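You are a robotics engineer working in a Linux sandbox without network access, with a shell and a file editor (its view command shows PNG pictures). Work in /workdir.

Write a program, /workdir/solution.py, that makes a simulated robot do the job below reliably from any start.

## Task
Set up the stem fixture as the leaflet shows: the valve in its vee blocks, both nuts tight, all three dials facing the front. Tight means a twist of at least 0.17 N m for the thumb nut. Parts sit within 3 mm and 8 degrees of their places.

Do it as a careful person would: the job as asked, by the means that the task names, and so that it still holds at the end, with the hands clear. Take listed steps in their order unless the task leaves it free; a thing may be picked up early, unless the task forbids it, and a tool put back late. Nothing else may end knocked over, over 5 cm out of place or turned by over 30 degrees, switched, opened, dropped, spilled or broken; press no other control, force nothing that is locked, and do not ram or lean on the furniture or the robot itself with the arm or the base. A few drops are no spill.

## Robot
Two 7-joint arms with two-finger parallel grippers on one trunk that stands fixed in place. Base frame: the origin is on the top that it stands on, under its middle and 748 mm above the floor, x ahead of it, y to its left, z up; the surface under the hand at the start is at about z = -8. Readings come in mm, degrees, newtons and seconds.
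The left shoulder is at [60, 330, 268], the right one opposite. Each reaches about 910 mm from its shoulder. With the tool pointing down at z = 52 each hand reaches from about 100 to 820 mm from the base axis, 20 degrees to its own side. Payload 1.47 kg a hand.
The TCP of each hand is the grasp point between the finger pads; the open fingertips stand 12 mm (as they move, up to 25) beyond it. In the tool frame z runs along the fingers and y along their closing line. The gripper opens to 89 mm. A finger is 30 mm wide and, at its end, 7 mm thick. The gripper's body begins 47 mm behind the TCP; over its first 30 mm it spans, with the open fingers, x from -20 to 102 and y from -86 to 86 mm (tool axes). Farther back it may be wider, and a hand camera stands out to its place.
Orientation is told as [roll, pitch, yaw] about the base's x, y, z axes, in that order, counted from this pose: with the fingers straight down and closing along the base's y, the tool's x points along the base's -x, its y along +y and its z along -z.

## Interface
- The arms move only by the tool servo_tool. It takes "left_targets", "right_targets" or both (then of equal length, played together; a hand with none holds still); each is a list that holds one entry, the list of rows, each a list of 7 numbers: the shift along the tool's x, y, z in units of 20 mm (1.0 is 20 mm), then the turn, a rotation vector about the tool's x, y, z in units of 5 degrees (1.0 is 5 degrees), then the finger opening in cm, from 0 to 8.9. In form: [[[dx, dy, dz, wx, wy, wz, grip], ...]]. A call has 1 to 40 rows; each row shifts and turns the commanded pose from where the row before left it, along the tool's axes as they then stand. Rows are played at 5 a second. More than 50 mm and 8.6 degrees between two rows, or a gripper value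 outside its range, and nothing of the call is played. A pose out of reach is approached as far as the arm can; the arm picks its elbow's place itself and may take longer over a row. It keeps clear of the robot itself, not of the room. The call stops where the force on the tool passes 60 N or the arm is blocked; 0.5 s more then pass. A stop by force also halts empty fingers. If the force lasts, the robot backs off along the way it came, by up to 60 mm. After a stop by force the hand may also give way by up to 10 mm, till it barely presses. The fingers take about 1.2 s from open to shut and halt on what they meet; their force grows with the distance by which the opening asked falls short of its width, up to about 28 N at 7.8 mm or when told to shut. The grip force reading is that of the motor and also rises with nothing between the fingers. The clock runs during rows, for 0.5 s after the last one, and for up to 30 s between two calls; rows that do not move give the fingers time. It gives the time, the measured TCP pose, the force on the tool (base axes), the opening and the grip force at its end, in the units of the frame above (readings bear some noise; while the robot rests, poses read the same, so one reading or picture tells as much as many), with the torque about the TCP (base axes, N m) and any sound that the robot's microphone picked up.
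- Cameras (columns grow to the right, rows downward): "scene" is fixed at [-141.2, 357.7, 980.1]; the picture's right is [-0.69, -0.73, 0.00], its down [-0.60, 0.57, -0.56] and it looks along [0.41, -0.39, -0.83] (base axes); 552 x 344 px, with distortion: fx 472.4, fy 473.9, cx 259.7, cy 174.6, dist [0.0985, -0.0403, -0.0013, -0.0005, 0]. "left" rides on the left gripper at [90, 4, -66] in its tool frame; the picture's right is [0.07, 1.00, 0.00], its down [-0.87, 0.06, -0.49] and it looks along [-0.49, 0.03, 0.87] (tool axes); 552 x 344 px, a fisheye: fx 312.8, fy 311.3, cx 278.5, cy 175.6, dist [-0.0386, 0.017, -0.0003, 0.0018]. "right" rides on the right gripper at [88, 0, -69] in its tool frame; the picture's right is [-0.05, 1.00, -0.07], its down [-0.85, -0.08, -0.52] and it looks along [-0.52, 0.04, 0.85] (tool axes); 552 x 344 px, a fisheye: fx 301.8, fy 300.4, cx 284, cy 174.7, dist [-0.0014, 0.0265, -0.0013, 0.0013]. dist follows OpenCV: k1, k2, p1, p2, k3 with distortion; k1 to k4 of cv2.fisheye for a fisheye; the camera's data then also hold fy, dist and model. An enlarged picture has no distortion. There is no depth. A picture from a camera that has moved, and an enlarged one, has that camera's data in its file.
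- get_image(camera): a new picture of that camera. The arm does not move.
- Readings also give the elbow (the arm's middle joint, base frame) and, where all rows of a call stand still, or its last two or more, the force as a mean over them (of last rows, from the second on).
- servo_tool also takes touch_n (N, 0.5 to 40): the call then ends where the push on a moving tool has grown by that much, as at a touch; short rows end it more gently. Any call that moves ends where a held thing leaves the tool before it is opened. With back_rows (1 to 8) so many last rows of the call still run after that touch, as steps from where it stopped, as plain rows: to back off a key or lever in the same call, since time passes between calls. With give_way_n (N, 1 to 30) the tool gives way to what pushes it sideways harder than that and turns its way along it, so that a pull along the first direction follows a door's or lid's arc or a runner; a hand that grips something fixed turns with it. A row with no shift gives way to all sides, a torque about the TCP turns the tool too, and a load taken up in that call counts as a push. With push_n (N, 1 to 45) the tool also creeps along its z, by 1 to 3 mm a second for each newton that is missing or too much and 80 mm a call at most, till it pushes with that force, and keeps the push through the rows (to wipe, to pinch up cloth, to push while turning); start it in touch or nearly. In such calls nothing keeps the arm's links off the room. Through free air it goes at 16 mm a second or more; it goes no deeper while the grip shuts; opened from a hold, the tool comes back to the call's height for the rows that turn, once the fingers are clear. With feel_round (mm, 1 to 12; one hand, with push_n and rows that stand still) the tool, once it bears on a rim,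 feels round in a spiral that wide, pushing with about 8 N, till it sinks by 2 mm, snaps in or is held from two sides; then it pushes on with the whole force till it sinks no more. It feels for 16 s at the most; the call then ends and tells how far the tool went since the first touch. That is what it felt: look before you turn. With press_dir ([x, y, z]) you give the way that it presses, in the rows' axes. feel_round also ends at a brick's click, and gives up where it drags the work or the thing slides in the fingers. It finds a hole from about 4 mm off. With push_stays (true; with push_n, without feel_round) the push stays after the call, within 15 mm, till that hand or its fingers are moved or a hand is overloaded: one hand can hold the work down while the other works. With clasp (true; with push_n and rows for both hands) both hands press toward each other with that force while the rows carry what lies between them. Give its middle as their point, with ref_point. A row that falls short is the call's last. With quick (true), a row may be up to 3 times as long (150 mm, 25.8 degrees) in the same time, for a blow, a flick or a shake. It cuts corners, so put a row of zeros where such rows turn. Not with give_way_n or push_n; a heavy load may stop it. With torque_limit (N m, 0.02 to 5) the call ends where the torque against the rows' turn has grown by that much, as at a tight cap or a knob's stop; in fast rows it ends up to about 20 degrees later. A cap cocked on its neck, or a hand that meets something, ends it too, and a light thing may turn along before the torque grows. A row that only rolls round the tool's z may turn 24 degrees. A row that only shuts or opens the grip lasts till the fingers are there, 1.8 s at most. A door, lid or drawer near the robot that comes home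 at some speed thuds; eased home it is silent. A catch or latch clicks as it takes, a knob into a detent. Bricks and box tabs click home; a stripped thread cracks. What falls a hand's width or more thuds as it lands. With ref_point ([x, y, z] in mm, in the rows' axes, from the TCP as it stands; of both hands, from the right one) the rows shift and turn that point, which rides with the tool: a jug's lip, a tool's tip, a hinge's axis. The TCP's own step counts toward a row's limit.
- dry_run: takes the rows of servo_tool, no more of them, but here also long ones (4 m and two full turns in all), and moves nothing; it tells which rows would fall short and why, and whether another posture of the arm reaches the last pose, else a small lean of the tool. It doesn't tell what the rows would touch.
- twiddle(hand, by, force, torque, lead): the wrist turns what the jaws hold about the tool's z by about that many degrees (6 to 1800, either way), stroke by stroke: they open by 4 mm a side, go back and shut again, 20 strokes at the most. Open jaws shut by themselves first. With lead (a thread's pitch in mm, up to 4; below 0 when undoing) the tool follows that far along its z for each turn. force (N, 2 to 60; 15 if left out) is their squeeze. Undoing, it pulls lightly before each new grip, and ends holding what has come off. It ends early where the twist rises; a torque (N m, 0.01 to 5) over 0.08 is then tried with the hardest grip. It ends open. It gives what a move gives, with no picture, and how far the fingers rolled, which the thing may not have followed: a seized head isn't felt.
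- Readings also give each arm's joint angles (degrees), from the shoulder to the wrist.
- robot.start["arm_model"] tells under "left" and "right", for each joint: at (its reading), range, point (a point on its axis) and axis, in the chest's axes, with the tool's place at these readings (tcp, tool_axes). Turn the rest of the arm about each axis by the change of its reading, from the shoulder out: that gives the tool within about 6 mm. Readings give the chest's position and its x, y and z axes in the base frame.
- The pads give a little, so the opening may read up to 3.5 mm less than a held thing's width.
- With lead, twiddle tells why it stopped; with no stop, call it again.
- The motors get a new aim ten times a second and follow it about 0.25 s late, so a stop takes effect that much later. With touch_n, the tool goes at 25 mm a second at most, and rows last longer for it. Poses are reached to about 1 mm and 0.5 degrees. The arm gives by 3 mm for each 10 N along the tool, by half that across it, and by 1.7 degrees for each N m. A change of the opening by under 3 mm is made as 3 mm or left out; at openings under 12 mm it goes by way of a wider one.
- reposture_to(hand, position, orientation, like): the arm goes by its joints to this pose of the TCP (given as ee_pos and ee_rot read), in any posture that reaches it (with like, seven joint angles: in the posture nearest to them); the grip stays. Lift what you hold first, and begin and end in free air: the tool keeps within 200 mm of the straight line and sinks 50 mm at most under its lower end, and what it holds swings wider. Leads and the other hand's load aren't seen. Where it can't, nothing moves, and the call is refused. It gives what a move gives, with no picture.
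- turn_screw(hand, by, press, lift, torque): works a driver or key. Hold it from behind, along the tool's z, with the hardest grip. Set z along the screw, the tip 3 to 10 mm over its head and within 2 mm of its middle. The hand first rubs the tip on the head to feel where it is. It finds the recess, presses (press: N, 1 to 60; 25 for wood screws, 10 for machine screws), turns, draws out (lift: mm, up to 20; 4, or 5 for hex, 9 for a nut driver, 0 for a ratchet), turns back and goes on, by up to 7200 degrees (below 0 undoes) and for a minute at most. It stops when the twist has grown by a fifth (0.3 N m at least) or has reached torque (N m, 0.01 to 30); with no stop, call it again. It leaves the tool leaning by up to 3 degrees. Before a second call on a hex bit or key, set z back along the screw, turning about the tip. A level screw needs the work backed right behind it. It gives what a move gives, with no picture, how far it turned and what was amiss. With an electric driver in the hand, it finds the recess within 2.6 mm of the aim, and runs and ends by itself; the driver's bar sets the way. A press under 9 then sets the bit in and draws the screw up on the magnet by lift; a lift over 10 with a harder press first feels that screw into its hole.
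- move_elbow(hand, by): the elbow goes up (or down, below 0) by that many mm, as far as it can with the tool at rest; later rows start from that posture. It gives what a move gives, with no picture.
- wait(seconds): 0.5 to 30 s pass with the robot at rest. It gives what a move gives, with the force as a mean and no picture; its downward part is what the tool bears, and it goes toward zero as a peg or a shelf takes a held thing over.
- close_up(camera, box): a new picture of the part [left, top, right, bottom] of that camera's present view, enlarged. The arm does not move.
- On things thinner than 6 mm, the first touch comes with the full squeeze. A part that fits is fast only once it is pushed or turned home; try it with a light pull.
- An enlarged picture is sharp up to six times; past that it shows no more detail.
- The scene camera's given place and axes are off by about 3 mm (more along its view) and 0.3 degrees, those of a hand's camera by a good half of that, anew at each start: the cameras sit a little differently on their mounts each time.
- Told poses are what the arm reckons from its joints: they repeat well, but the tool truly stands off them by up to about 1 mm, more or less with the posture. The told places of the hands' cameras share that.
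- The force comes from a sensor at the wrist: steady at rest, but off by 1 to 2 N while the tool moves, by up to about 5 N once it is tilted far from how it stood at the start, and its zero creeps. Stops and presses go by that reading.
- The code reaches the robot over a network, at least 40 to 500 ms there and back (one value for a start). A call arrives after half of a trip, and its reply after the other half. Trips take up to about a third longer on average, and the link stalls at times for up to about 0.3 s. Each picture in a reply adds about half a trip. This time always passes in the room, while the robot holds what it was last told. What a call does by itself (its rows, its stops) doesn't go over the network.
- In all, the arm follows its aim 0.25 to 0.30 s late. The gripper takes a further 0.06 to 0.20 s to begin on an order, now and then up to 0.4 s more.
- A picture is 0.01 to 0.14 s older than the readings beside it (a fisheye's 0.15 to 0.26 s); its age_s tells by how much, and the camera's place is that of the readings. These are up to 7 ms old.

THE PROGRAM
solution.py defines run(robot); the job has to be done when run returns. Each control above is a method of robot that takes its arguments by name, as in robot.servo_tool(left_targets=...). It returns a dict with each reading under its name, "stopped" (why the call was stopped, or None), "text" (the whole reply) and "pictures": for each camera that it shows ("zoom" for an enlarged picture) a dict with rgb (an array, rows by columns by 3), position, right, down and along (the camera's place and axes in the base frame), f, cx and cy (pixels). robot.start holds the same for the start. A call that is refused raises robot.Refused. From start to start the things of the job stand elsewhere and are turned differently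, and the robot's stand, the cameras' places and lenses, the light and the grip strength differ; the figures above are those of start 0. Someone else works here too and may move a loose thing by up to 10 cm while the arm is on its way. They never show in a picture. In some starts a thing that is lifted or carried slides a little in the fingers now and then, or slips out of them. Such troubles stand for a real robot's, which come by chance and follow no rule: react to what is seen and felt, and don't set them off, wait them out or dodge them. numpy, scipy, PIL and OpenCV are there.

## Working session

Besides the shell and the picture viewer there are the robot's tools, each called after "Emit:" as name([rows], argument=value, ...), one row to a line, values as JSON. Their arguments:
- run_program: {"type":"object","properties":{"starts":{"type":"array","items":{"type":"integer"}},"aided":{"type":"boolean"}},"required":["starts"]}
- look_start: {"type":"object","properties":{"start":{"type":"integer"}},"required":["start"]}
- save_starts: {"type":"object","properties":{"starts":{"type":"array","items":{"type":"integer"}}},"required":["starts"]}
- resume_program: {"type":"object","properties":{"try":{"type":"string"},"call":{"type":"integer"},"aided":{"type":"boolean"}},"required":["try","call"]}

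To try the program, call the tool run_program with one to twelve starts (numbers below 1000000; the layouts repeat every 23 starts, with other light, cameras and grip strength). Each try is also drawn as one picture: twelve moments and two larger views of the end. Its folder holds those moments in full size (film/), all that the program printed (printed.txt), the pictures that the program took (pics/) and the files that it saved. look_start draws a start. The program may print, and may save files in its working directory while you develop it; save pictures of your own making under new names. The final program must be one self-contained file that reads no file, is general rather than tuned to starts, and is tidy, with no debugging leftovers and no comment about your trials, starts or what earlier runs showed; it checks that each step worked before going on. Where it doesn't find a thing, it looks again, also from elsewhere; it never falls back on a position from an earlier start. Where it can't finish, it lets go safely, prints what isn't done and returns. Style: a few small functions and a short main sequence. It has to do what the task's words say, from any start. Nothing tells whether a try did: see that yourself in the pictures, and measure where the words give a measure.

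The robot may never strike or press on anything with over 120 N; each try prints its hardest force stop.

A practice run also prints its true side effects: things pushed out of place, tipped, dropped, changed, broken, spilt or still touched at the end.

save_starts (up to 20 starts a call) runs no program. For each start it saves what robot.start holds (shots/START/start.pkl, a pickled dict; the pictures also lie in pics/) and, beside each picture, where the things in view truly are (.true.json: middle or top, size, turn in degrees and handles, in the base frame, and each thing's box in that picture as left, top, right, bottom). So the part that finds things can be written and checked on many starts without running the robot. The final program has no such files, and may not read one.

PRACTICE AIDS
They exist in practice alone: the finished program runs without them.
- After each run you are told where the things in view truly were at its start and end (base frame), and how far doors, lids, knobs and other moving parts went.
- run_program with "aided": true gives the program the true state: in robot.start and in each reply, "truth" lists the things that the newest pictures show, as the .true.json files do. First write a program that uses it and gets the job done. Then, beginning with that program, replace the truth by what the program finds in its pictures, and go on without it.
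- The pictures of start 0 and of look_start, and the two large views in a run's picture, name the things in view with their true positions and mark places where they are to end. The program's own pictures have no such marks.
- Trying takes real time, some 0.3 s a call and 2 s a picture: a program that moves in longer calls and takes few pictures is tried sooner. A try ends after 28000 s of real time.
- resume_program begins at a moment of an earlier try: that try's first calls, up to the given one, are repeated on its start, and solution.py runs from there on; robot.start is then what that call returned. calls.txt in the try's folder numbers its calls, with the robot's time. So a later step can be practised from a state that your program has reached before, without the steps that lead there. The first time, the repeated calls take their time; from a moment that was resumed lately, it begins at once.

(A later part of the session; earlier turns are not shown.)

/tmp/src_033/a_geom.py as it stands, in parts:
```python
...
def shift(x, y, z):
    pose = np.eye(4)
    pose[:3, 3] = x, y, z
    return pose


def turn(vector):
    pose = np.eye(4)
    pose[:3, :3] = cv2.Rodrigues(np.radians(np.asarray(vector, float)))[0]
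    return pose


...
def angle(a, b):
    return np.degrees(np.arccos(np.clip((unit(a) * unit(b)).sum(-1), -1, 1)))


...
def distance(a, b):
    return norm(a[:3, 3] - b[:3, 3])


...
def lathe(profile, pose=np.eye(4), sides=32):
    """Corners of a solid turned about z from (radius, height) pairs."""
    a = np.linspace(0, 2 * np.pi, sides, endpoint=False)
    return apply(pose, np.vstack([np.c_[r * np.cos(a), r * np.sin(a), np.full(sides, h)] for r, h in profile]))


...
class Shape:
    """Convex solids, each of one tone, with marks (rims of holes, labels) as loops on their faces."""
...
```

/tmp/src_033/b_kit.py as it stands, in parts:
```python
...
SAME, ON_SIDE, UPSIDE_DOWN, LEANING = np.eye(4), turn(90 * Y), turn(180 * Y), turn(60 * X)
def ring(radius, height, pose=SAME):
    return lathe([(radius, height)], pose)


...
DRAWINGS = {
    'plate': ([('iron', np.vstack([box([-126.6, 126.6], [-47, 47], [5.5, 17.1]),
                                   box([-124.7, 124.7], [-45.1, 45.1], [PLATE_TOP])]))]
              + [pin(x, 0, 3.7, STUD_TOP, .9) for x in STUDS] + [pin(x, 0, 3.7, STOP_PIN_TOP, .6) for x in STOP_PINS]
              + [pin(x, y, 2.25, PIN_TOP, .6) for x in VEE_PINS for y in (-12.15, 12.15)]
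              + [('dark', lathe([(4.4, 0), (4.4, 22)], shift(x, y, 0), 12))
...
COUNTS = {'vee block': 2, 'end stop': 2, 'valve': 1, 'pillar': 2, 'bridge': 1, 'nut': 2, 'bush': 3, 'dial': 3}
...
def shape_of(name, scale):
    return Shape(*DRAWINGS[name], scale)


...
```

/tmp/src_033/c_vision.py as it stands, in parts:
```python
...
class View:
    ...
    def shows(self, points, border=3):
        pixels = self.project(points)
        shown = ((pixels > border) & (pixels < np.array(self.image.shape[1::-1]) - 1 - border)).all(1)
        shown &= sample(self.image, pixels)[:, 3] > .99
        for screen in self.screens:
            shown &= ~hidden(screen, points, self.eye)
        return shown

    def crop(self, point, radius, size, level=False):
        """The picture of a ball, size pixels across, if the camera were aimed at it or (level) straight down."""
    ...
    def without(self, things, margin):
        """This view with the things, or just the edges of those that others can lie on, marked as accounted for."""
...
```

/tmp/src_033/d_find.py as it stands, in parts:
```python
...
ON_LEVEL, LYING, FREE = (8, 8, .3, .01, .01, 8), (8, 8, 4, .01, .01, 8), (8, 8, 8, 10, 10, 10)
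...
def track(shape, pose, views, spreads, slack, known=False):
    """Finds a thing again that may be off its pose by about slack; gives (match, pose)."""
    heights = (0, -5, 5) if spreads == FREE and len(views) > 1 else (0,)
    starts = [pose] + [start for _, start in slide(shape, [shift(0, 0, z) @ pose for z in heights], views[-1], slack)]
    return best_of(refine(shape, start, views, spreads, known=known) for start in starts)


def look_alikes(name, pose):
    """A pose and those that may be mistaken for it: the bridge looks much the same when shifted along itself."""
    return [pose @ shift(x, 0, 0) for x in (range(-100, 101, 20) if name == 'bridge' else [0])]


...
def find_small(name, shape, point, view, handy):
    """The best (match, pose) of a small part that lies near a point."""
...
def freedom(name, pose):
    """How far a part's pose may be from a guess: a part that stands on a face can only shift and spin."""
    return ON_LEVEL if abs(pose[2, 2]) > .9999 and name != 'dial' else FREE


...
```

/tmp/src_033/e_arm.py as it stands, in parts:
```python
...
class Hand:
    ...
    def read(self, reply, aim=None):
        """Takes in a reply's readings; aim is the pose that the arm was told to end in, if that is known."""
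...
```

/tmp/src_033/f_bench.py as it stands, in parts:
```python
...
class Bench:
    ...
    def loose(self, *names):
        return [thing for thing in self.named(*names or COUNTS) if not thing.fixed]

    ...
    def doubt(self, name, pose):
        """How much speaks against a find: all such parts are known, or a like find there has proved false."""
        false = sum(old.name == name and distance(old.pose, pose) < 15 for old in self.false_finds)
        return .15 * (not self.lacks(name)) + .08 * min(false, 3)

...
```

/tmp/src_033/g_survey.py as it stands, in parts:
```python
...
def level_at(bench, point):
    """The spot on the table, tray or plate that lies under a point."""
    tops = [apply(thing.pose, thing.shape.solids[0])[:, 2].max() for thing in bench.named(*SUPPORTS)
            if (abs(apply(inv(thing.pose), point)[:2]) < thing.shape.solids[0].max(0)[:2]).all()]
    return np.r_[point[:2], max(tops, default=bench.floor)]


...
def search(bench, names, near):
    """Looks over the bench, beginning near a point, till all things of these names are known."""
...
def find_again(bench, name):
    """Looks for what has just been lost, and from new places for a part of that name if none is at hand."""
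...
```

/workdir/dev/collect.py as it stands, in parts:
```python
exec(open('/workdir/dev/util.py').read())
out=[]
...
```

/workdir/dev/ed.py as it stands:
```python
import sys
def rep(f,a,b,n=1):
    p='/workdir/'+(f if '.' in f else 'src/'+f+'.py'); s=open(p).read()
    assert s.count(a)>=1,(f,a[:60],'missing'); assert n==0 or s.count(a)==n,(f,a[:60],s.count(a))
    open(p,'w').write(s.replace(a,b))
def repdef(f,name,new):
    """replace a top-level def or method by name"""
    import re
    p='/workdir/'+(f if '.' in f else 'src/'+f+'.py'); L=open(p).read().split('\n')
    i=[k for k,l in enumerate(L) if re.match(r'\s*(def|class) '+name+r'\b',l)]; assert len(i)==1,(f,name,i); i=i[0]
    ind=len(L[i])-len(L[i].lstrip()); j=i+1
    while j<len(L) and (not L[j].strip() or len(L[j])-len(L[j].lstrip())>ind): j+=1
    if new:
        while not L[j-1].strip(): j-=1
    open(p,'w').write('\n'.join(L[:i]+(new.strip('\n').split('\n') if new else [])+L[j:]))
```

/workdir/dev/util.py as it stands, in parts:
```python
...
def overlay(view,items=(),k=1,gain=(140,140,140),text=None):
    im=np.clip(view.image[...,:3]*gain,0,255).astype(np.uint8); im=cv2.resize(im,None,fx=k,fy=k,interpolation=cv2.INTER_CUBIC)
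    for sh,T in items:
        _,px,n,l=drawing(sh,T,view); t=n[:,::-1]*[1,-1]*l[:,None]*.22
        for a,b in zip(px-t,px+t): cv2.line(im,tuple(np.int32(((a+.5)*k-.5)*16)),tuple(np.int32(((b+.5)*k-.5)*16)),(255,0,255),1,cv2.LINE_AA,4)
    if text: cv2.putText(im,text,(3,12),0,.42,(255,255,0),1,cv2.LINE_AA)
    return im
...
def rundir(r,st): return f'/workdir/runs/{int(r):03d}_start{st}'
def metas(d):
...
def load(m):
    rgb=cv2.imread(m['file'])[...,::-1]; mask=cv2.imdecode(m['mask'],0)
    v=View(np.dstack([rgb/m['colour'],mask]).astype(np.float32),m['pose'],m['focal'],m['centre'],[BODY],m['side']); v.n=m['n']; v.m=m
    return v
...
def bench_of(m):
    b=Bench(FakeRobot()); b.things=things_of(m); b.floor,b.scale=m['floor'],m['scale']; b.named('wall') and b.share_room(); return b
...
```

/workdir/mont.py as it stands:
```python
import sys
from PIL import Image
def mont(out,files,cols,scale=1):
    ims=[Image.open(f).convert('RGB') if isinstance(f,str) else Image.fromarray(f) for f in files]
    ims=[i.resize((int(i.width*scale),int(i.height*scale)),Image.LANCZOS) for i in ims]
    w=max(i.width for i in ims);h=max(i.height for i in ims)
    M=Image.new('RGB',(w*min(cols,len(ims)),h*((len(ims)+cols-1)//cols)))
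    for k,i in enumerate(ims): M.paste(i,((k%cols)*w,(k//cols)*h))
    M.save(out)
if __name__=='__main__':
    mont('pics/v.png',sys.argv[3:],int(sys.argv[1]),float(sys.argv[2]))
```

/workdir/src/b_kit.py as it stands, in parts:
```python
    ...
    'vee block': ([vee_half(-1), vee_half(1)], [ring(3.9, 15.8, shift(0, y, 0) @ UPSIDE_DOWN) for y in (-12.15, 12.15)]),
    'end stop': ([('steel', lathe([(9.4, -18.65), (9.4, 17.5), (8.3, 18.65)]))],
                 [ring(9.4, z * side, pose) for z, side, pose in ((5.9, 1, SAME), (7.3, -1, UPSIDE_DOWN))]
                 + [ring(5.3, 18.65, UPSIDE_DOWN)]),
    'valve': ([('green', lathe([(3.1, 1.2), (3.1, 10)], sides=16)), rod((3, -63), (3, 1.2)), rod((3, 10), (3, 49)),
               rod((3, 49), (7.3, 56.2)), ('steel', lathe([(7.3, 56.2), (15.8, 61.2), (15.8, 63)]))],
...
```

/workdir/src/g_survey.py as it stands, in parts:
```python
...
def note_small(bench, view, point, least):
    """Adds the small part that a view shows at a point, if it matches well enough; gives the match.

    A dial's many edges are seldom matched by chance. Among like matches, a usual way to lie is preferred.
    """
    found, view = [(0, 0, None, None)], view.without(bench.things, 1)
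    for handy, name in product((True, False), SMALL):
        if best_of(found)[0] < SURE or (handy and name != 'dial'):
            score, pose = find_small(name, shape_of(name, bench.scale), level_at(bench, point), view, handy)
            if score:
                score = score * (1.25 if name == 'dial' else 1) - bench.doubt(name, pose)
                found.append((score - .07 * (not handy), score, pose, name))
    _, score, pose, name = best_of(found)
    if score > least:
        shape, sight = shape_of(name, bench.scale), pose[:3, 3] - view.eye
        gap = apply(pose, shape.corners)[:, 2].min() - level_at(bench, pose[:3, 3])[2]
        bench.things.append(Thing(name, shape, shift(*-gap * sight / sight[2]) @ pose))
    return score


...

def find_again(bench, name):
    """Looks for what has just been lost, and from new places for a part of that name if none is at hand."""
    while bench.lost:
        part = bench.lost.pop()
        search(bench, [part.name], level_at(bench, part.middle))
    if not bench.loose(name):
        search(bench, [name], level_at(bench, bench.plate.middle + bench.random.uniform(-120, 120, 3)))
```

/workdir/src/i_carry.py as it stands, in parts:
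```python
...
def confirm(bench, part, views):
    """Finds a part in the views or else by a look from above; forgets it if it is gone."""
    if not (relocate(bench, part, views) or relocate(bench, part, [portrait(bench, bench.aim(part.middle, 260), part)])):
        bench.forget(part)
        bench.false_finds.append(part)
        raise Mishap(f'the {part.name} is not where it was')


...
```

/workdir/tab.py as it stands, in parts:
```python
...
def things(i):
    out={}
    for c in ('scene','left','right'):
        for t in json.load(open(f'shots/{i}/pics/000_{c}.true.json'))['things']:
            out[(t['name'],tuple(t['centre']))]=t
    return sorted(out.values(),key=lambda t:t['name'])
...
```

View /workdir/pics/v.png

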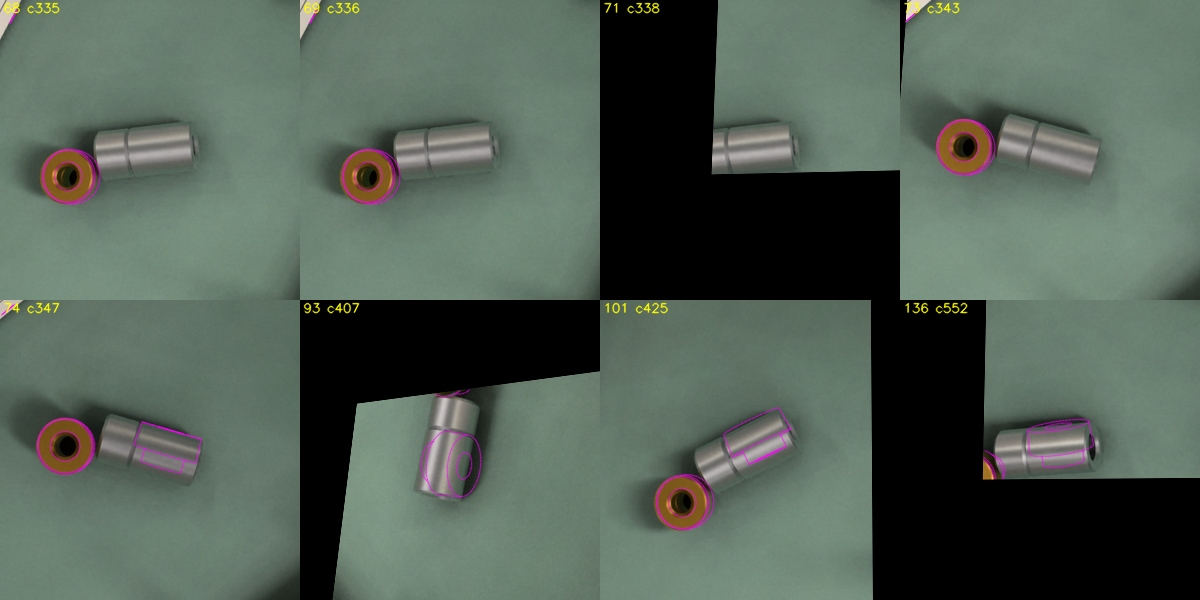

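```bash
cd /workdir && sed -n 1,16p src/d_find.py; sed -n 43,188p src/d_find.py; sed -n 1,72p src/f_bench.py
```

```text
# ---------------------------------------------------------------- finding things in a picture

# Each tone: the least and the most by which it is redder, bluer and lighter than the table (as logarithms),
# and the change of hue over which the likeness fades.
TONES = {
    'table': ((-.04, -.04, -1), (.04, .04, .3), .08), 'paper': ((.1, .04, -.2), (.35, .25, .9), .08),
    'iron': ((.07, .06, -1.1), (.3, .3, .05), .1), 'steel': ((.06, .04, -.9), (.35, .28, 1.2), .18),
    'dark': ((-.08, -.08, -3), (.3, .28, -.7), .2), 'blue': ((-1.2, .33, -1.7), (-.08, 1.1, .6), .2),
    'red': ((.8, -.6, -1.4), (2.2, .7, .4), .25), 'green': ((-1.5, -.9, -1), (-.3, 0, .5), .2),
    'face': ((.08, -.06, .2), (.35, .25, 1), .1), 'case': ((.03, 0, -3), (.3, .28, -.25), .2),
    'brass': ((.12, -3.5, -1.7), (.75, -.42, .7), .25), 'wood': ((.3, -.45, -.9), (.85, 0, .5), .13),
}
ON_LEVEL, LYING, FREE = (8, 8, .3, .01, .01, 8), (8, 8, 4, .01, .01, 8), (8, 8, 8, 10, 10, 10)


def ramp(value, zero, one):


def match(shape, pose, views, known=False):
    """From 0 to 1: how well the views agree with a shape at this pose; colour counts less for a known thing."""
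    agreeing, expected, shown = 0, 15, max(view.shows(apply(pose, shape.patches[::3, :3])).mean() for view in views)
    for view in views:
        spots, tones, weights = surface_tones(shape, pose, view)
        likeness = tone_likeness(sample(view.image, spots))[np.arange(len(tones)), tones] @ weights
        _, pixels, normals, lengths = drawing(shape, pose, view)
        offsets, clear = nearest_edges(view, pixels, normals, 2)
        agreeing += (clear * np.exp(-(offsets / 1.5) ** 2)) @ lengths * min(1, .15 + .5 * known + 1.2 * likeness)
        expected += lengths.sum()
    return agreeing / expected * ramp(shown, .1, .55)


def framed(views, shape, pose, size=180):
    """The views cut down to a shape, no finer than they are sharp."""
    middle, radius = apply(pose, shape.middle), 1.2 * shape.radius + 4
    return [v.crop(middle, radius, int(min(size, 2.6 * radius * v.focal / norm(middle - v.eye)))) for v in views]


def slide(shape, poses, view, slack):
    """Slides each pose across a view by up to slack; gives (score, pose) at its best place, the best first."""
    cell = max(.7, shape.radius / 30)
    steps = int(slack / cell) + 1
    size = 2 * (int(1.5 * shape.radius / cell) + steps + 3)
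    view = view.crop(apply(poses[0], shape.middle), size * cell / 2, size, level=True)
    view.screens = []
    strength = norm(view.slopes, axis=2, keepdims=True)
    directions = np.exp(2j * np.pi * np.arange(12) / 12)
    alike = np.maximum(unit(view.slopes) @ np.float32([directions.real, directions.imag]), 0)
    edges = cv2.dilate(alike ** 2 * strength ** 2 / (strength ** 2 + 4 * FAINT_EDGE ** 2), np.ones((3, 3)))
    maps = np.ascontiguousarray(np.dstack([cv2.blur(edges, (3, 3)), tone_likeness(view.image)]).transpose(2, 1, 0))
    windows = sliding_window_view(maps, (2 * steps + 1,) * 2, axis=(1, 2))
    found = []
    for pose in poses:
        _, pixels, normals, lengths = drawing(shape, pose, view)
        spots, tones, weights = surface_tones(shape, pose, view)
        layers = np.r_[np.round(bearing(normals) / 15).astype(int) % 12, tones + 12]
        u, v = np.clip(np.round(np.vstack([pixels, spots])).astype(int) - steps, 0, windows.shape[1] - 1).T
        scores = np.tensordot(np.float32(np.r_[lengths / (lengths.sum() + 20), .6 * weights]), windows[layers, u, v], 1)
        middle = apply(pose, shape.middle)
        pixel = view.project(middle) + np.unravel_index(scores.argmax(), scores.shape) - steps
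        found.append((scores.max() / 1.6, shift(*(view.at_height(pixel, middle[2]) - middle)) @ pose))
    return sorted(found, key=lambda pair: -pair[0])


def refine(shape, pose, views, spreads, axes=SAME, known=False):
    """Fits a pose to the views, within spreads along and about the given axes; gives (match, pose).

    The thing may look a percent larger or smaller than its shape.
    """
    for size, reaches in ((90, (4, 3, 2)), (200 if shape.radius < 40 else 330, (4, 3, 2, 2))):
        pivot, cuts = moved_to(axes, apply(pose, shape.middle)), framed(views, shape, pose, size)
        local = inv(pivot) @ pose
        x = adjust(shape, lambda x, _: pivot @ nudge(x[:6]) @ grown(x[6]) @ local, (*spreads, .008), cuts, reaches)
        pose = pivot @ nudge(x[:6]) @ local
    return match(shape, pivot @ nudge(x[:6]) @ grown(x[6]) @ local, cuts, known), pose


def track(shape, pose, views, spreads, slack, known=False):
    """Finds a thing again that may be off its pose by about slack; gives (match, pose)."""
    heights = (0, -5, 5) if spreads == FREE and len(views) > 1 else (0,)
    starts = [pose] + [start for _, start in slide(shape, [shift(0, 0, z) @ pose for z in heights], views[-1], slack)]
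    return best_of(refine(shape, start, views, spreads, known=known) for start in starts)


def look_alikes(name, pose):
    """A pose and those that may be mistaken for it: the bridge looks much the same when shifted along itself."""
    return [pose @ shift(x, 0, 0) for x in (range(-100, 101, 20) if name == 'bridge' else [0])]


def laid(shape, orientation, point):
    """The pose of a shape that has this orientation and rests on a level face at a point."""
    corners, middle = apply(orientation, shape.corners), apply(orientation, shape.middle)
    return shift(*(point - [middle[0], middle[1], corners[:, 2].min()])) @ orientation


def peaks(image, spacing, least):
    """Pixels of an image's local maxima, the highest first."""
    v, u = np.nonzero((image >= cv2.dilate(image, np.ones((spacing, spacing)))) & (image > least))
    return np.c_[u, v][np.argsort(-image[v, u])].astype(float)


def tone_spots(shape, view, floor):
    """The spots of the table over which the tone of a shape's first solid gathers."""
    spread = np.sqrt(shape.hulls[0].area) / 8 * view.focal / (view.eye[2] - floor)
    near, far = (cv2.GaussianBlur(tone_likeness(view.image, shape.tones[:1]), (0, 0), k * spread) for k in (1, 3))
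    return [view.at_height(pixel, floor + 10) - 10 * Z for pixel in peaks(near - far, int(5 * spread) + 3, .17)[:4]]


def busy_spots(view, floor):
    """The points, well inside a view, about which edges that no shadow explains run in many directions."""
    per_mm, image = view.focal / (view.eye[2] - floor), view.image.copy()
    image[..., :3] = cv2.GaussianBlur(image[..., :3], (0, 0), 1)
    slopes = View(image, view.pose, view.focal, view.centre).slopes
    foreign = cv2.dilate(1 - tone_likeness(image, ['table', 'wood', 'iron']).max(2), np.ones((5, 5)))
    weight = (ramp(norm(slopes, axis=2), .012, .04) * ramp(foreign, .1, .5))[..., None]
    field = cv2.GaussianBlur(np.dstack([unit(slopes) * weight, weight]), (0, 0), 6 * per_mm)
    pixels = peaks(field[..., 2] - norm(field[..., :2], axis=2), int(20 * per_mm), .05)
    points = [view.at_height(pixel, floor + 18) for pixel in pixels]
    return [point for point in points if view.shows(point + ring(12, 0)).mean() > .7 and in_open(view, [point])[0]]


def in_open(view, points):
    """Whether points lie well away from a view's border and from the fingers."""
    seen = np.pad(np.uint8(view.image[1:-1, 1:-1, 3] > 0), 1)
    room = sample(cv2.distanceTransform(seen, cv2.DIST_L2, 3), view.project(np.array(points)))
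    return room * norm(points - view.eye, axis=1) / view.focal > 35


def find_large(shape, points, views, turns=spins(60), slack=70, spreads=LYING):
    """The best (match, pose) of a large thing that lies near one of the points."""
    found = []
    for point, view in product(points, views):
        if view.shows(np.array([point]))[0]:
            found += slide(shape, [laid(shape, orientation, point) for orientation in turns], view, slack)[:3]
    found.sort(key=lambda pair: -pair[0])
    return best_of(refine(shape, pose, views, spreads) for _, pose in found[:6])


def find_small(name, shape, point, view, handy):
    """The best (match, pose) of a small part that lies near a point."""
    near = view.crop(point + 10 * Z, 28, 40).image
    if name != 'dial' and tone_likeness(near, shape.tones[:1]).mean() < .025:
        return 0, None
    poses = [laid(shape, orientation, point) for orientation in resting_turns(name, handy)]
    found = slide(shape, [moved_to(pose, np.r_[point[:2], pose[2, 3]]) for pose in poses], view,
                  max(22, .9 * shape.radius))
    return best_of(refine(shape, pose, [view], freedom(name, pose)) for score, pose in found[:4] if score > .25)


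def way_up(shape, pose, view, radii):
    """The pose of a standing part: upside down if its top shows a rim between these radii, and else upright."""
    _, pose = track(shape, pose if pose[2, 2] > 0 else pose @ UPSIDE_DOWN, [view], ON_LEVEL, 5)
    cut = framed([view], shape, pose, 110)[0]
    pixels = cut.project(np.array([ring(radius, shape.corners[:, 2].max(), pose) for radius in np.linspace(*radii, 10)]))
    rim = (sample(cut.slopes, pixels) * doubled(unit(pixels[-1] - pixels[0]))).sum(2).max(0)
    return pose if np.median(rim) < .04 else track(shape, pose @ UPSIDE_DOWN, [view], ON_LEVEL, 5)[1]


def freedom(name, pose):
    """How far a part's pose may be from a guess: a part that stands on a face can only shift and spin."""
    return ON_LEVEL if abs(pose[2, 2]) > .9999 and name != 'dial' else FREE


# ---------------------------------------------------------------- the bench: what is known of it, and getting about

SIGHT_LINES = np.array([Z] + [apply(spin @ turn(lean * Y), Z) for lean in (16, 32, 48) for spin in spins(10)])
BERTHS = [(swung, 290, 60) for swung in (70, 55)] + [(swung, 230, 340) for swung in (40, 20, 0, -15, -30)]


class Bench:
    def __init__(self, robot):
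        self.hands = [Hand(robot, side) for side in ('left', 'right')]
        self.things = [robot_body([hand.shoulder for hand in self.hands])]
        self.things += [Thing('foot', shape_of('foot', 1.), shift(*hand.shoulder[:2], 0), True) for hand in self.hands]
        self.floor, self.scale, self.lost, self.false_finds = -8., 1., [], []
        self.random = np.random.default_rng(0)

    def named(self, *names):
        return [thing for thing in self.things if thing.name in names]

    def loose(self, *names):
        return [thing for thing in self.named(*names or COUNTS) if not thing.fixed]

    def lacks(self, name):
        return len(self.named(name)) < COUNTS[name]

    @property
    def plate(self):
        return self.named('plate')[0]

    def forget(self, part):
        self.things.remove(part)
        self.lost.append(part)

    def doubt(self, name, pose):
        """How much speaks against a find: all such parts are known, or a like find there has proved false."""
        false = sum(old.name == name and distance(old.pose, pose) < 15 for old in self.false_finds)
        return .15 * (not self.lacks(name)) + .08 * min(false, 3)

    def relief(self, *without):
        return Relief([thing for thing in self.things if thing not in without], self.floor)

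    def limber(self, hand):
        """Sees to a free arm's posture; a wound-up shoulder is turned back where the upper arm is near upright."""
        if abs(hand.joints[2]) > 100:
            upright = shift(*hand.shoulder) @ turn(-35 * hand.outward * Z) @ shift(440, 0, 63) @ turn(180 * Z) @ DOWN
            if way := hand.route(hand.pose, hand.roll, upright, self.relief(), hand.skin(0, WIDE_OPEN)):
                hand.follow(way + [upright])
                hand.reposture([35, 0, 0, 100, 0, 80, 0])
        hand.mind_elbow()

    def travel(self, hand, goal, relief, load=()):
        """Takes a hand over everything to a pose; tells whether the arm could."""
        if not load:
            self.limber(hand)
        hand.opening = 0 if load else WIDE_OPEN
        skin = np.vstack([hand.skin(hand.width, max(hand.width, hand.opening)), *load])
        way = hand.route(hand.pose, hand.roll, goal, relief, skin)
        if not way or not hand.reaches(way + [goal]):
            hand.snags.append(goal)
            return False
        while hand.cramped and len(way) > 5:
            hand.follow(way[:5])
            hand.mind_elbow()
            del way[:5]
        hand.follow(way + [goal])
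        hand.mind_elbow()
        return True

    def share_room(self):
        """Gives each arm a berth to wait in, out at its side or else high up, and the things to keep its links off."""
        wall = self.named('wall')[0]
        for hand, other in zip(self.hands, self.hands[::-1]):
            berths = np.array([shift(*hand.shoulder) @ turn(swung * hand.outward * Z) @ shift(out, 0, up)
                               @ turn(100 * hand.outward * Z) @ DOWN for swung, out, up in BERTHS])
```

```bash
cd /workdir && grep -n "^class Shape" -A95 src/a_geom.py | cut -d- -f2- | sed -n 1,96p
```

```text
130:class Shape:
    """Convex solids, each of one tone, with marks (rims of holes, labels) as loops on their faces."""

    def __init__(self, solids, marks=(), scale=1.):
        self.tones = [tone for tone, _ in solids]
        self.solids = [corners * scale for _, corners in solids]
        self.corners = np.vstack(self.solids)
        self.middle = (self.corners.min(0) + self.corners.max(0)) / 2
        self.radius = norm(self.corners - self.middle, axis=1).max()
        self.hulls = [ConvexHull(corners) for corners in self.solids]
        self.planes = [np.unique(hull.equations.round(5), axis=0) for hull in self.hulls]
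        self.marks = [loop * scale for loop in marks]

    def outside(self, points, but=None):
        """How far points lie outside the solids (a lower bound)."""
        gaps = [(points @ p[:, :3].T + p[:, 3]).max(1) for k, p in enumerate(self.planes) if k != but]
        return np.min(gaps, 0) if gaps else np.ones(len(points))

    @cached_property
    def edges(self):
        rows = [hull_edges(hull, self.radius / 18) for hull in self.hulls]
        rows = np.vstack([r[self.outside(r[:, 0], but=k) > .05] for k, r in enumerate(rows)])
        creased = angle(rows[:, 2], rows[:, 3]) > 35
        rows = np.vstack([rows] + [loop_edges(loop, self.radius / 18) for loop in self.marks])
        return *rows.transpose(1, 0, 2).copy(), np.r_[creased, np.ones(len(rows) - len(creased), bool)]

    @cached_property
    def patches(self):
        """A few rows of (point, normal, number of the solid) on the outer surface."""
        pitch = np.sqrt(sum(hull.area for hull in self.hulls) / 160)
        rows = [surface_samples(hull, pitch) for hull in self.hulls]
        return np.vstack([np.insert(r, 6, k, 1)[self.outside(r[:, :3], but=k) > .05] for k, r in enumerate(rows)])

    @cached_property
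    def skin(self):
        """Points all over the surface, closer together on the small solids."""
        pitches = [np.clip(np.sqrt(hull.area) / 16, 3, 9) for hull in self.hulls]
        return np.vstack([self.corners] + [surface_samples(h, p)[:, :3] for h, p in zip(self.hulls, pitches)])

    def hides(self, points, eye):
        hidden = np.zeros(len(points), bool)
        for planes in self.planes:
            near = points @ planes[:, :3].T + planes[:, 3] + .2
            far = planes[:, :3] @ eye + planes[:, 3] + .2
            cut = near / (near - far + 1e-9)
            hidden |= np.where(near > far, cut, 0).max(1, initial=0) < np.where(near > far, 1, cut).min(1, initial=1)
        return hidden

    def outline(self, eye):
        """Points and tangents of the edges that an eye sees."""
        points, tangents, left, right, creased = self.edges
        front = [np.einsum('nd,nd->n', eye - points, normals) > 0 for normals in (left, right)]
        drawn = np.flatnonzero((front[0] != front[1]) | (creased & front[0]))
        drawn = drawn[~self.hides(points[drawn], eye)]
        return points[drawn], tangents[drawn]


@dataclass(eq=False)
class Thing:
    name: str
    shape: Shape
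    pose: np.ndarray
    fixed: bool = False

    @property
    def middle(self):
        return apply(self.pose, self.shape.middle)


def hidden(thing, points, eye):
    back = inv(thing.pose)
    return thing.shape.hides(apply(back, points), apply(back, eye))
```

```bash
cd /workdir && cat > /tmp/tes.py <<'E'
exec(open('/workdir/dev/util.py').read())
cases=[]
for d in sorted(glob.glob('runs/*/views.pkl')):
    d=os.path.dirname(d); r=int(d[5:8])
    if r<10: continue
    try: ms=metas(d)
    except Exception: continue
    poses=[]
    for m in ms[::-1]:
        for n,T,f in m['things']:
            if n=='end stop' and abs(T[2,2])<.3 and all(distance(T,q)>15 for q,_ in poses): poses.append((T,m['n']))
    for T,last in poses:
        first=min(m['n'] for m in ms if any(n=='end stop' and abs(U[2,2])<.3 and distance(U,T)<15 for n,U,f in m['things']))
        for m in ms[max(0,first-3):last+1]:
            if 'file' not in m: continue
            v=load(m)
            if v.shows(T[:3,3]+ring(24,0),5).all() and v.focal/norm(v.eye-T[:3,3])>2.3: cases.append((d,m,T))
ms=metas(rundir(36,600)); T=shift(451.4,-10.5,8.5)@turn(35*Z)@ON_SIDE
cases+=[(rundir(36,600),ms[n],T) for n in (68,69,73,74,101,136)]
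pickle.dump(cases,open('/tmp/es_cases.pkl','wb'))
print(len(cases)); from collections import Counter; print(Counter(os.path.basename(c[0]) for c in cases))
E
python3 /tmp/tes.py; cat > /tmp/tes2.py <<'E'
exec(open('/workdir/dev/util.py').read())
cases=pickle.load(open('/tmp/es_cases.pkl','rb')); ims=[]; cnt={}
for d,m,T in cases:
    cnt[d]=cnt.get(d,0)+1
    if cnt[d]>(6 if '600' in d else 3): continue
    b=bench_of(m); b.things=[t for t in b.things if t.name not in COUNTS or norm(t.middle-T[:3,3])>15]
    v=load(m); w=v.without(b.things,1); pt=level_at(b,T[:3,3])
    s,p=find_small('end stop',shape_of('end stop',b.scale),pt,w,False); s2,p2=find_small('nut',shape_of('nut',b.scale),pt,w,False)
    ims.append(overlay(v.crop(T[:3,3],32,200),[(shape_of('end stop',b.scale),p)] if s else [],gain=(110,130,115),text=f"{d.split('/')[-1][1:].replace('start','')} {m['n']} {s:.2f} n{s2:.2f}"))
mont('pics/v.png',ims[-30:],6,1)
E
python3 /tmp/tes2.py
```

```text
69
Counter({'011_start2': 28, '019_start3': 12, '027_start68': 12, '036_start600': 6, '026_start61': 5, '026_start59': 4, '016_start3': 1, '016_start4': 1})
```

View /workdir/pics/v.png

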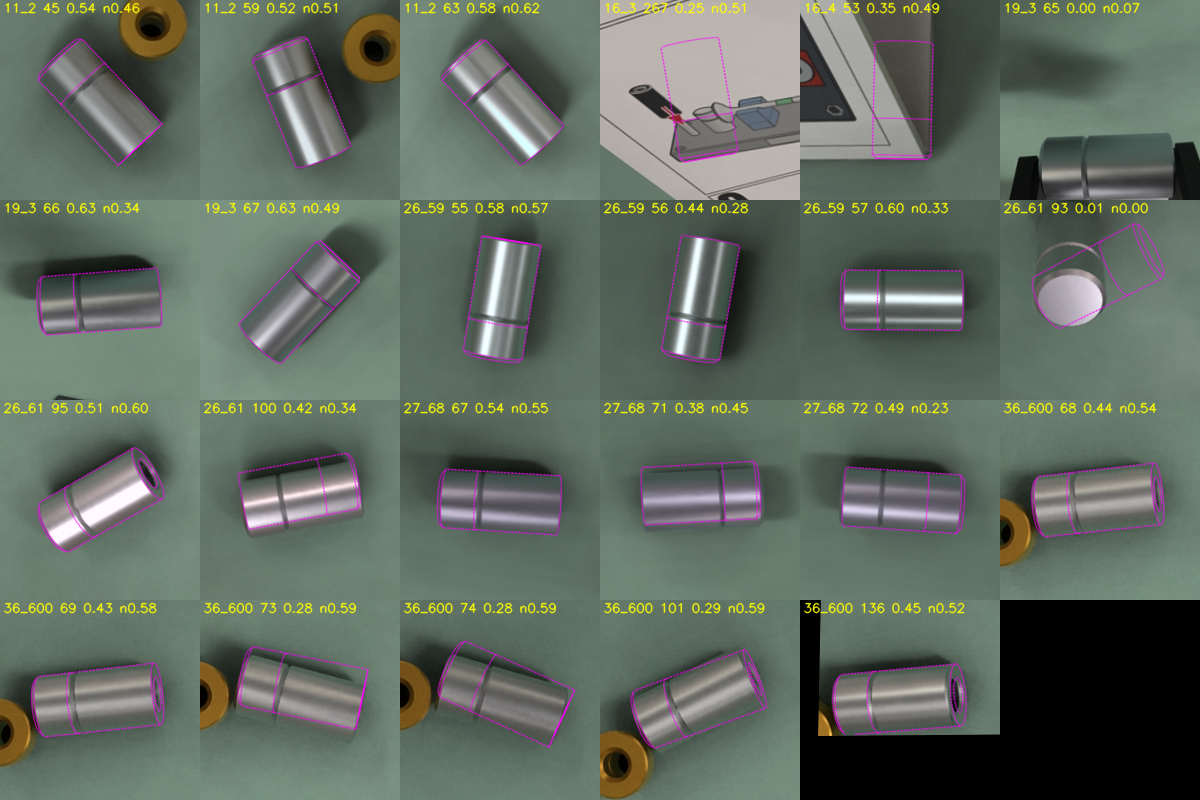

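```bash
cd /workdir && cat > /tmp/tes3.py <<'E'
exec(open('/workdir/dev/util.py').read())
cases=pickle.load(open('/tmp/es_cases.pkl','rb')); cnt={}
body=DRAWINGS['end stop'][0]; hole=[ring(5.3, 18.65, UPSIDE_DOWN)]
both=lambda r,zs:[ring(r, z * side, pose) for z in zs for side, pose in ((1, SAME), (-1, UPSIDE_DOWN))]
M={'old':DRAWINGS['end stop'],'marks':(body,both(9.4,(5.1,6.9))+hole),
 'solid':([('steel',lathe([(9.4,-18.65),(9.4,5.1)])),('steel',lathe([(8.5,5.1),(8.5,6.9)])),('steel',lathe([(9.4,6.9),(9.4,17.5),(8.3,18.65)]))],hole),
 'marks2':(body,2*both(9.4,(5.1,6.9))+hole)}
ims=[];tot={k:[] for k in M}
for d,m,T in cases:
    cnt[d]=cnt.get(d,0)+1
    if cnt[d]>6 or '016_' in d or m['n'] in (65,93): continue
    b=bench_of(m); b.things=[t for t in b.things if t.name not in COUNTS or norm(t.middle-T[:3,3])>15]
    v=load(m); w=v.without(b.things,1); pt=level_at(b,T[:3,3]); o=[]
    for k,dr in M.items():
        sh=Shape(*dr,b.scale); s,p=find_small('end stop',sh,pt,w,False)
        if s:
            s2,p2=track(sh,p@UPSIDE_DOWN,[w],FREE,5)
            o.append(f'{s:.2f}/{s2:.2f} {angle(p[:3,2],T[:3,2]):3.0f}'); tot[k].append((s,s-s2))
    print(d.split('/')[-1][1:].replace('start',''),m['n'],' | '.join(o))
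print({k:np.mean(v,0) for k,v in tot.items()})
E
python3 /tmp/tes3.py
```

```text
11_2 45 0.54/0.46   6 | 0.56/0.47   6 | 0.55/0.45   6 | 0.53/0.36   6
11_2 59 0.52/0.47   6 | 0.53/0.42   4 | 0.54/0.40   4 | 0.52/0.34   5
11_2 63 0.58/0.50   4 | 0.55/0.44   0 | 0.54/0.40   0 | 0.55/0.36   1
11_2 82 0.54/0.47   2 | 0.57/0.48   3 | 0.57/0.40   2 | 0.55/0.35   4
11_2 85 0.56/0.52   2 | 0.58/0.47   4 | 0.57/0.45   4 | 0.57/0.39   4
19_3 66 0.63/0.55   2 | 0.64/0.49   2 | 0.64/0.45   2 | 0.60/0.40   1
19_3 67 0.63/0.57   2 | 0.61/0.52   2 | 0.61/0.51   2 | 0.57/0.44   2
19_3 68 0.64/0.57   1 | 0.66/0.51   1 | 0.65/0.48   1 | 0.62/0.42   1
19_3 69 0.68/0.56   0 | 0.65/0.51   0 | 0.65/0.50   0 | 0.63/0.44   0
19_3 58 0.40/0.43 175 | 0.42/0.38 175 | 0.42/0.38 175 | 0.41/0.32 175
26_59 55 0.58/0.54   0 | 0.61/0.49   0 | 0.61/0.46   0 | 0.57/0.40   0
26_59 56 0.44/0.39   2 | 0.46/0.34   1 | 0.46/0.32   1 | 0.44/0.27   0
26_59 57 0.60/0.54   1 | 0.59/0.48   0 | 0.58/0.46   1 | 0.53/0.40   1
26_59 58 0.66/0.52   1 | 0.63/0.51   1 | 0.63/0.48   1 | 0.58/0.43   1
26_61 95 0.51/0.54   0 | 0.54/0.48   1 | 0.53/0.47   1 | 0.52/0.40   0
26_61 100 0.42/0.49 178 | 0.38/0.57 178 | 0.43/0.56 180 | 0.31/0.31   8
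26_61 101 0.54/0.48   1 | 0.52/0.44   1 | 0.52/0.42   4 | 0.47/0.37   4
26_61 102 0.54/0.45   1 | 0.52/0.40   1 | 0.51/0.37   1 | 0.49/0.33   1
27_68 67 0.54/0.51   1 | 0.55/0.45   0 | 0.54/0.43   1 | 0.51/0.37   1
27_68 71 0.38/0.33   2 | 0.45/0.29   1 | 0.43/0.28   2 | 0.44/0.24   2
27_68 72 0.49/0.56 180 | 0.29/0.24   9 | 0.56/0.43   1 | 0.52/0.36   0
27_68 73 0.62/0.49   0 | 0.59/0.45   0 | 0.59/0.45   0 | 0.35/0.19 179
27_68 61 0.31/0.29   3 | 0.31/0.27   2 | 0.31/0.26   2 | 0.24/0.10  90
27_68 62 0.50/0.45 177 | 0.48/0.46   1 | 0.49/0.46   1 | 0.46/0.39   1
36_600 68 0.44/0.44   1 | 0.45/0.39   0 | 0.45/0.37   1 | 0.44/0.33   0
36_600 69 0.43/0.43   1 | 0.44/0.39   0 | 0.44/0.37   0 | 0.44/0.33   2
36_600 73 0.28/0.22   3 | 0.43/0.31   2 | 0.28/0.19   7 | 0.44/0.25   3
36_600 74 0.28/0.32  11 | 0.38/0.37   5 | 0.39/0.26   1 | 0.49/0.28   2
36_600 101 0.29/0.30   7 | 0.31/0.36   4 | 0.30/0.23   2 | 0.44/0.30   1
36_600 136 0.45/0.46   5 | 0.48/0.42   3 | 0.47/0.41   4 | 0.45/0.36   2
{'old': array([0.5 , 0.04]), 'marks': array([0.51, 0.08]), 'solid': array([0.51, 0.1 ]), 'marks2': array([0.49, 0.15])}
```

```bash
cd /workdir && diff -rq src /tmp/src_033; cat > /tmp/e.py <<'E'
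exec(open('/workdir/dev/ed.py').read())
rep('b_kit','''    'end stop': ([('steel', lathe([(9.4, -18.65), (9.4, 17.5), (8.3, 18.65)]))],
                 [ring(9.4, z * side, pose) for z, side, pose in ((5.9, 1, SAME), (7.3, -1, UPSIDE_DOWN))]
                 + [ring(5.3, 18.65, UPSIDE_DOWN)]),
''','''    'end stop': ([('steel', lathe([(9.4, -18.65), (9.4, 5.1)])), ('steel', lathe([(8.5, 5.1), (8.5, 6.9)])),
                  ('steel', lathe([(9.4, 6.9), (9.4, 17.5), (8.3, 18.65)]))], [ring(5.3, 18.65, UPSIDE_DOWN)]),
''')
repdef('d_find','look_alikes','''def look_alikes(name, pose):
    """A pose and those that may be mistaken for it: a lying end stop end for end, the bridge shifted along itself."""
    if name == 'end stop' and freedom(name, pose) == FREE:
        return [pose, pose @ UPSIDE_DOWN]
    return [pose @ shift(x, 0, 0) for x in (range(-100, 101, 20) if name == 'bridge' else [0])]
''')
rep('g_survey','''    A dial's many edges are seldom matched by chance. Among like matches, a usual way to lie is preferred.
''','''    A dial or a lying end stop mirrors the table and matches less well. Among like matches, a usual way to lie wins.
''')
rep('g_survey','''                score = score * (1.25 if name == 'dial' else 1) - bench.doubt(name, pose)
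''','''                mirrors = name in ('dial', 'end stop') and freedom(name, pose) == FREE
                score = score * (1.25 if mirrors else 1) - bench.doubt(name, pose)
''')
repdef('g_survey','find_again','''def find_again(bench, name):
    """Looks for what has just been lost, and from new places for a part of that name if none is at hand.

    A missing part may have been taken for another, so finds in excess of the kit are then given up.
    """
    while bench.lost:
        part = bench.lost.pop()
        search(bench, [part.name], level_at(bench, part.middle))
    if not bench.loose(name):
        extras = bench.extras()
        for part in extras:
            bench.forget(part, false=True)
        near = (extras + [bench.plate])[0].middle + bench.random.uniform(-120, 120, 3)
        search(bench, [name], level_at(bench, near))
''')
rep('f_bench','''    def forget(self, part):
        self.things.remove(part)
        self.lost.append(part)
''','''    def extras(self):
        """The finds in excess of the kit: those that lie oddly, or else the latest."""
        ranked = sorted(self.things, key=lambda t: (not t.fixed, freedom(t.name, t.pose) == FREE))
        return [part for name, count in COUNTS.items() for part in [t for t in ranked if t.name == name][count:]]

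    def forget(self, part, false=False):
        self.things.remove(part)
        self.lost.append(part)
        if false:
            self.false_finds.append(part)
''')
rep('i_carry','''        bench.forget(part)
        bench.false_finds.append(part)
''','''        bench.forget(part, false=True)
''')
E
python3 /tmp/e.py; grep -n "solids\[0\]\|hulls\[0\]\|tones\[:1\]" src/*.py | cut -c1-170; sed -n 110,236p src/i_carry.py
```

```text
src/d_find.py:131:    spread = np.sqrt(shape.hulls[0].area) / 8 * view.focal / (view.eye[2] - floor)
src/d_find.py:132:    near, far = (cv2.GaussianBlur(tone_likeness(view.image, shape.tones[:1]), (0, 0), k * spread) for k in (1, 3))
src/d_find.py:169:    if name != 'dial' and tone_likeness(near, shape.tones[:1]).mean() < .025:
src/g_survey.py:117:    tops = [apply(thing.pose, thing.shape.solids[0])[:, 2].max() for thing in bench.named(*SUPPORTS)
src/g_survey.py:118:            if (abs(apply(inv(thing.pose), point)[:2]) < thing.shape.solids[0].max(0)[:2]).all()]
    if not hand.move(clear, 12):
        hand.mind_elbow()
        hand.move(clear, 12)
    hand.grip(WIDE_OPEN)


def slid_along(bridge, view):
    """How far a view shows the bridge to have slid along itself."""
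    found = [refine(bridge.shape, bridge.pose @ shift(x, 0, 0), [view], (5, .6, 1.5, 1, 4, 1), bridge.pose, True)
             for x in range(-96, 97, 8)]
    _, pose = best_of((score - .05 * (distance(pose, bridge.pose) > 8), pose) for score, pose in found)
    return (inv(bridge.pose) @ pose)[0, 3] * (distance(pose, bridge.pose) > 8)


def in_hand(bench, plan, view, held):
    """How the part now sits in the fingers, as its pose in the tool's frame, and whether that could be seen.

    One picture tells depth poorly, so little of a shift along the line of sight is believed.
    """
    hand, part = plan.hand, plan.part
    part.pose = hand.pose @ held
    view = among(bench, view, part)
    if part.name == 'bridge':
        held = held @ shift(slid_along(part, view), 0, 0)
    before = hand.pose @ held
    score, pose = refine(part.shape, before, [view], (1.5, .6, 1.5, 1, .5, 1), hand.pose, True)
    found = [(score - .02 * distance(pose, before), score, pose)]
    for pitch, x, z in product((0, -14, 14), (0, -4, 4), (0, 5)):
        if best_of(found)[0] < GOOD:
            slid = shift(x, 0, z + 12) @ turn(pitch * Y) @ shift(0, 0, -12)
            score, pose = refine(part.shape, hand.pose @ slid @ held, [view], (3, .6, 3, 1, 6, 1), hand.pose, True)
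            change = .02 * min(distance(pose, before), 6) + .02 * min(angle(pose[:3, 2], before[:3, 2]), 5)
            found.append((score - change, score, pose))
    _, score, pose = best_of(found)
    if score < .25:
        return held, False
    pinch = apply(hand.pose, 12 * Z)
    sight, moved = pinch - view.eye, apply(pose @ inv(before), pinch) - pinch
    level_sight = sight * [1, 1, .4]
    part.pose = shift(*-.8 * sight * (moved @ level_sight) / (sight @ level_sight)) @ pose
    return inv(hand.pose) @ part.pose, True


def drift_of(bench, base, view):
    """The small move that takes a fixed thing from where it is thought to be to where the view shows it."""
    step = adjust(base.shape, lambda x, _: base.pose @ nudge(x), (1, 1, .3, .01, .01, .4), [among(bench, view, base)],
                  (7, 5, 3, 2))
    return base.pose @ nudge(step) @ inv(base.pose)


def lower(hand, place):
    """Lowers what the hand holds till it bears; gives the height by which it stays short."""
    hand.move(moved_to(place, np.r_[place[:2, 3], hand.aim[2, 3]]), 8)
    hand.move(shift(0, 0, -4) @ place, 2.5, touch_n=3.5)
    return hand.pose[2, 3] - place[2, 3]


def feel_for_bush(hand, goal, held):
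    """Lowers a dial till its tip is in the bush; gives its pose in the tool's frame, whose pitch is hard to see."""
    for pitch in (0, 4, -4, 8, -8):
        pitched = moved_to(turn(pitch * Y) @ held, held[:3, 3])
        if (short := lower(hand, goal @ inv(pitched))) < 27:
            return pitched
        hand.rise(max(48 - short, 5), 10)
    raise Mishap('the dial does not find its bush')


def work_home(plan, held, place):
    """Eases a part that has caught down to its place, by twisting and feeling round; tells whether it got there."""
    hand, name = plan.hand, plan.part.name
    twists = np.array([1, 2, 3, 2, 1, 0, -1, -2, -3, -2, -1, 0] * 2) * (2.5 if name == 'dial' else 6)
    for twisting in (False,) if name in ('vee block', 'valve', 'bridge') else (True, True, False, True):
        if holds(plan) and hand.pose[2, 3] > place[2, 3] + 1.5 and norm((hand.pose - place)[:2, 3]) < 4.5:
            axis, down = shift(*(hand.aim @ held)[:3, 3]), (-hand.pose[2, :3]).tolist()
            if twisting:
                hand.play([axis @ turn(twist * Z) @ inv(axis) @ hand.aim for twist in twists], push_n=7, press_dir=down)
            else:
                hand.play([hand.aim] * 3, push_n=10, feel_round=3, press_dir=down)
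    return -2.5 < hand.pose[2, 3] - place[2, 3] < 3 and norm((hand.pose - place)[:2, 3]) < 4.5


def deliver(bench, plan, goal, held, base):
    """Carries a held part over its goal, looks at both, and lowers it."""
    hand, part, relief = plan.hand, plan.part, bench.relief(plan.part)
    load = apply(held, part.shape.skin)
    hover = above(goal @ inv(held), relief, np.vstack([load, hand.skin(plan.width, plan.width)]), 16, 20)
    hand.follow(between(hand.aim, shift(0, 0, 20) @ hand.aim, 8))
    if not bench.travel(hand, hover, relief, [load]):
        raise Mishap('the place is out of reach')
    for _ in range(1 if part.name == 'dial' else 3):
        middle = apply(hand.pose @ held, part.shape.middle)
        view = bench.picture(hand, (2 * middle + goal[:3, 3]) / 3, max(70, part.shape.radius + 20))
        if not holds(plan):
            raise Mishap(f'the {part.name} has slipped out')
        held, seen = in_hand(bench, plan, view, held)
        if base and not seen:
            raise Mishap(f'the {part.name} cannot be made out in the fingers')
        target = drift_of(bench, base, view) @ goal if base else goal
        if base and part.name == 'dial':
            held = feel_for_bush(hand, target, held)
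        else:
            lower(hand, target @ inv(held))
        if not base or work_home(plan, held, target @ inv(held)) or not holds(plan):
            return
        hand.rise(hover[2, 3] - hand.pose[2, 3], 10)
    raise Mishap(f'the {part.name} does not go home')


def carry(bench, plan, views, base=None):
    """Takes a part to the plan's goal and lets it go there; else puts it back or notes its loss."""
    hand, part, goal = plan.hand, plan.part, plan.goal
    last_look(bench, plan, views)
    grasp(plan)
    held = inv(hand.pose) @ part.pose
    try:
        deliver(bench, plan, goal, held, base)
    except Mishap:
        hand.grip(0)
        if hand.width > 2 or norm((hand.pose @ held - goal)[:2, 3]) > 15:
            put_back(bench, plan, held)
            bench.forget(part)
            raise
    let_go(plan)
    part.pose = goal


def shove(bench, plan):
```

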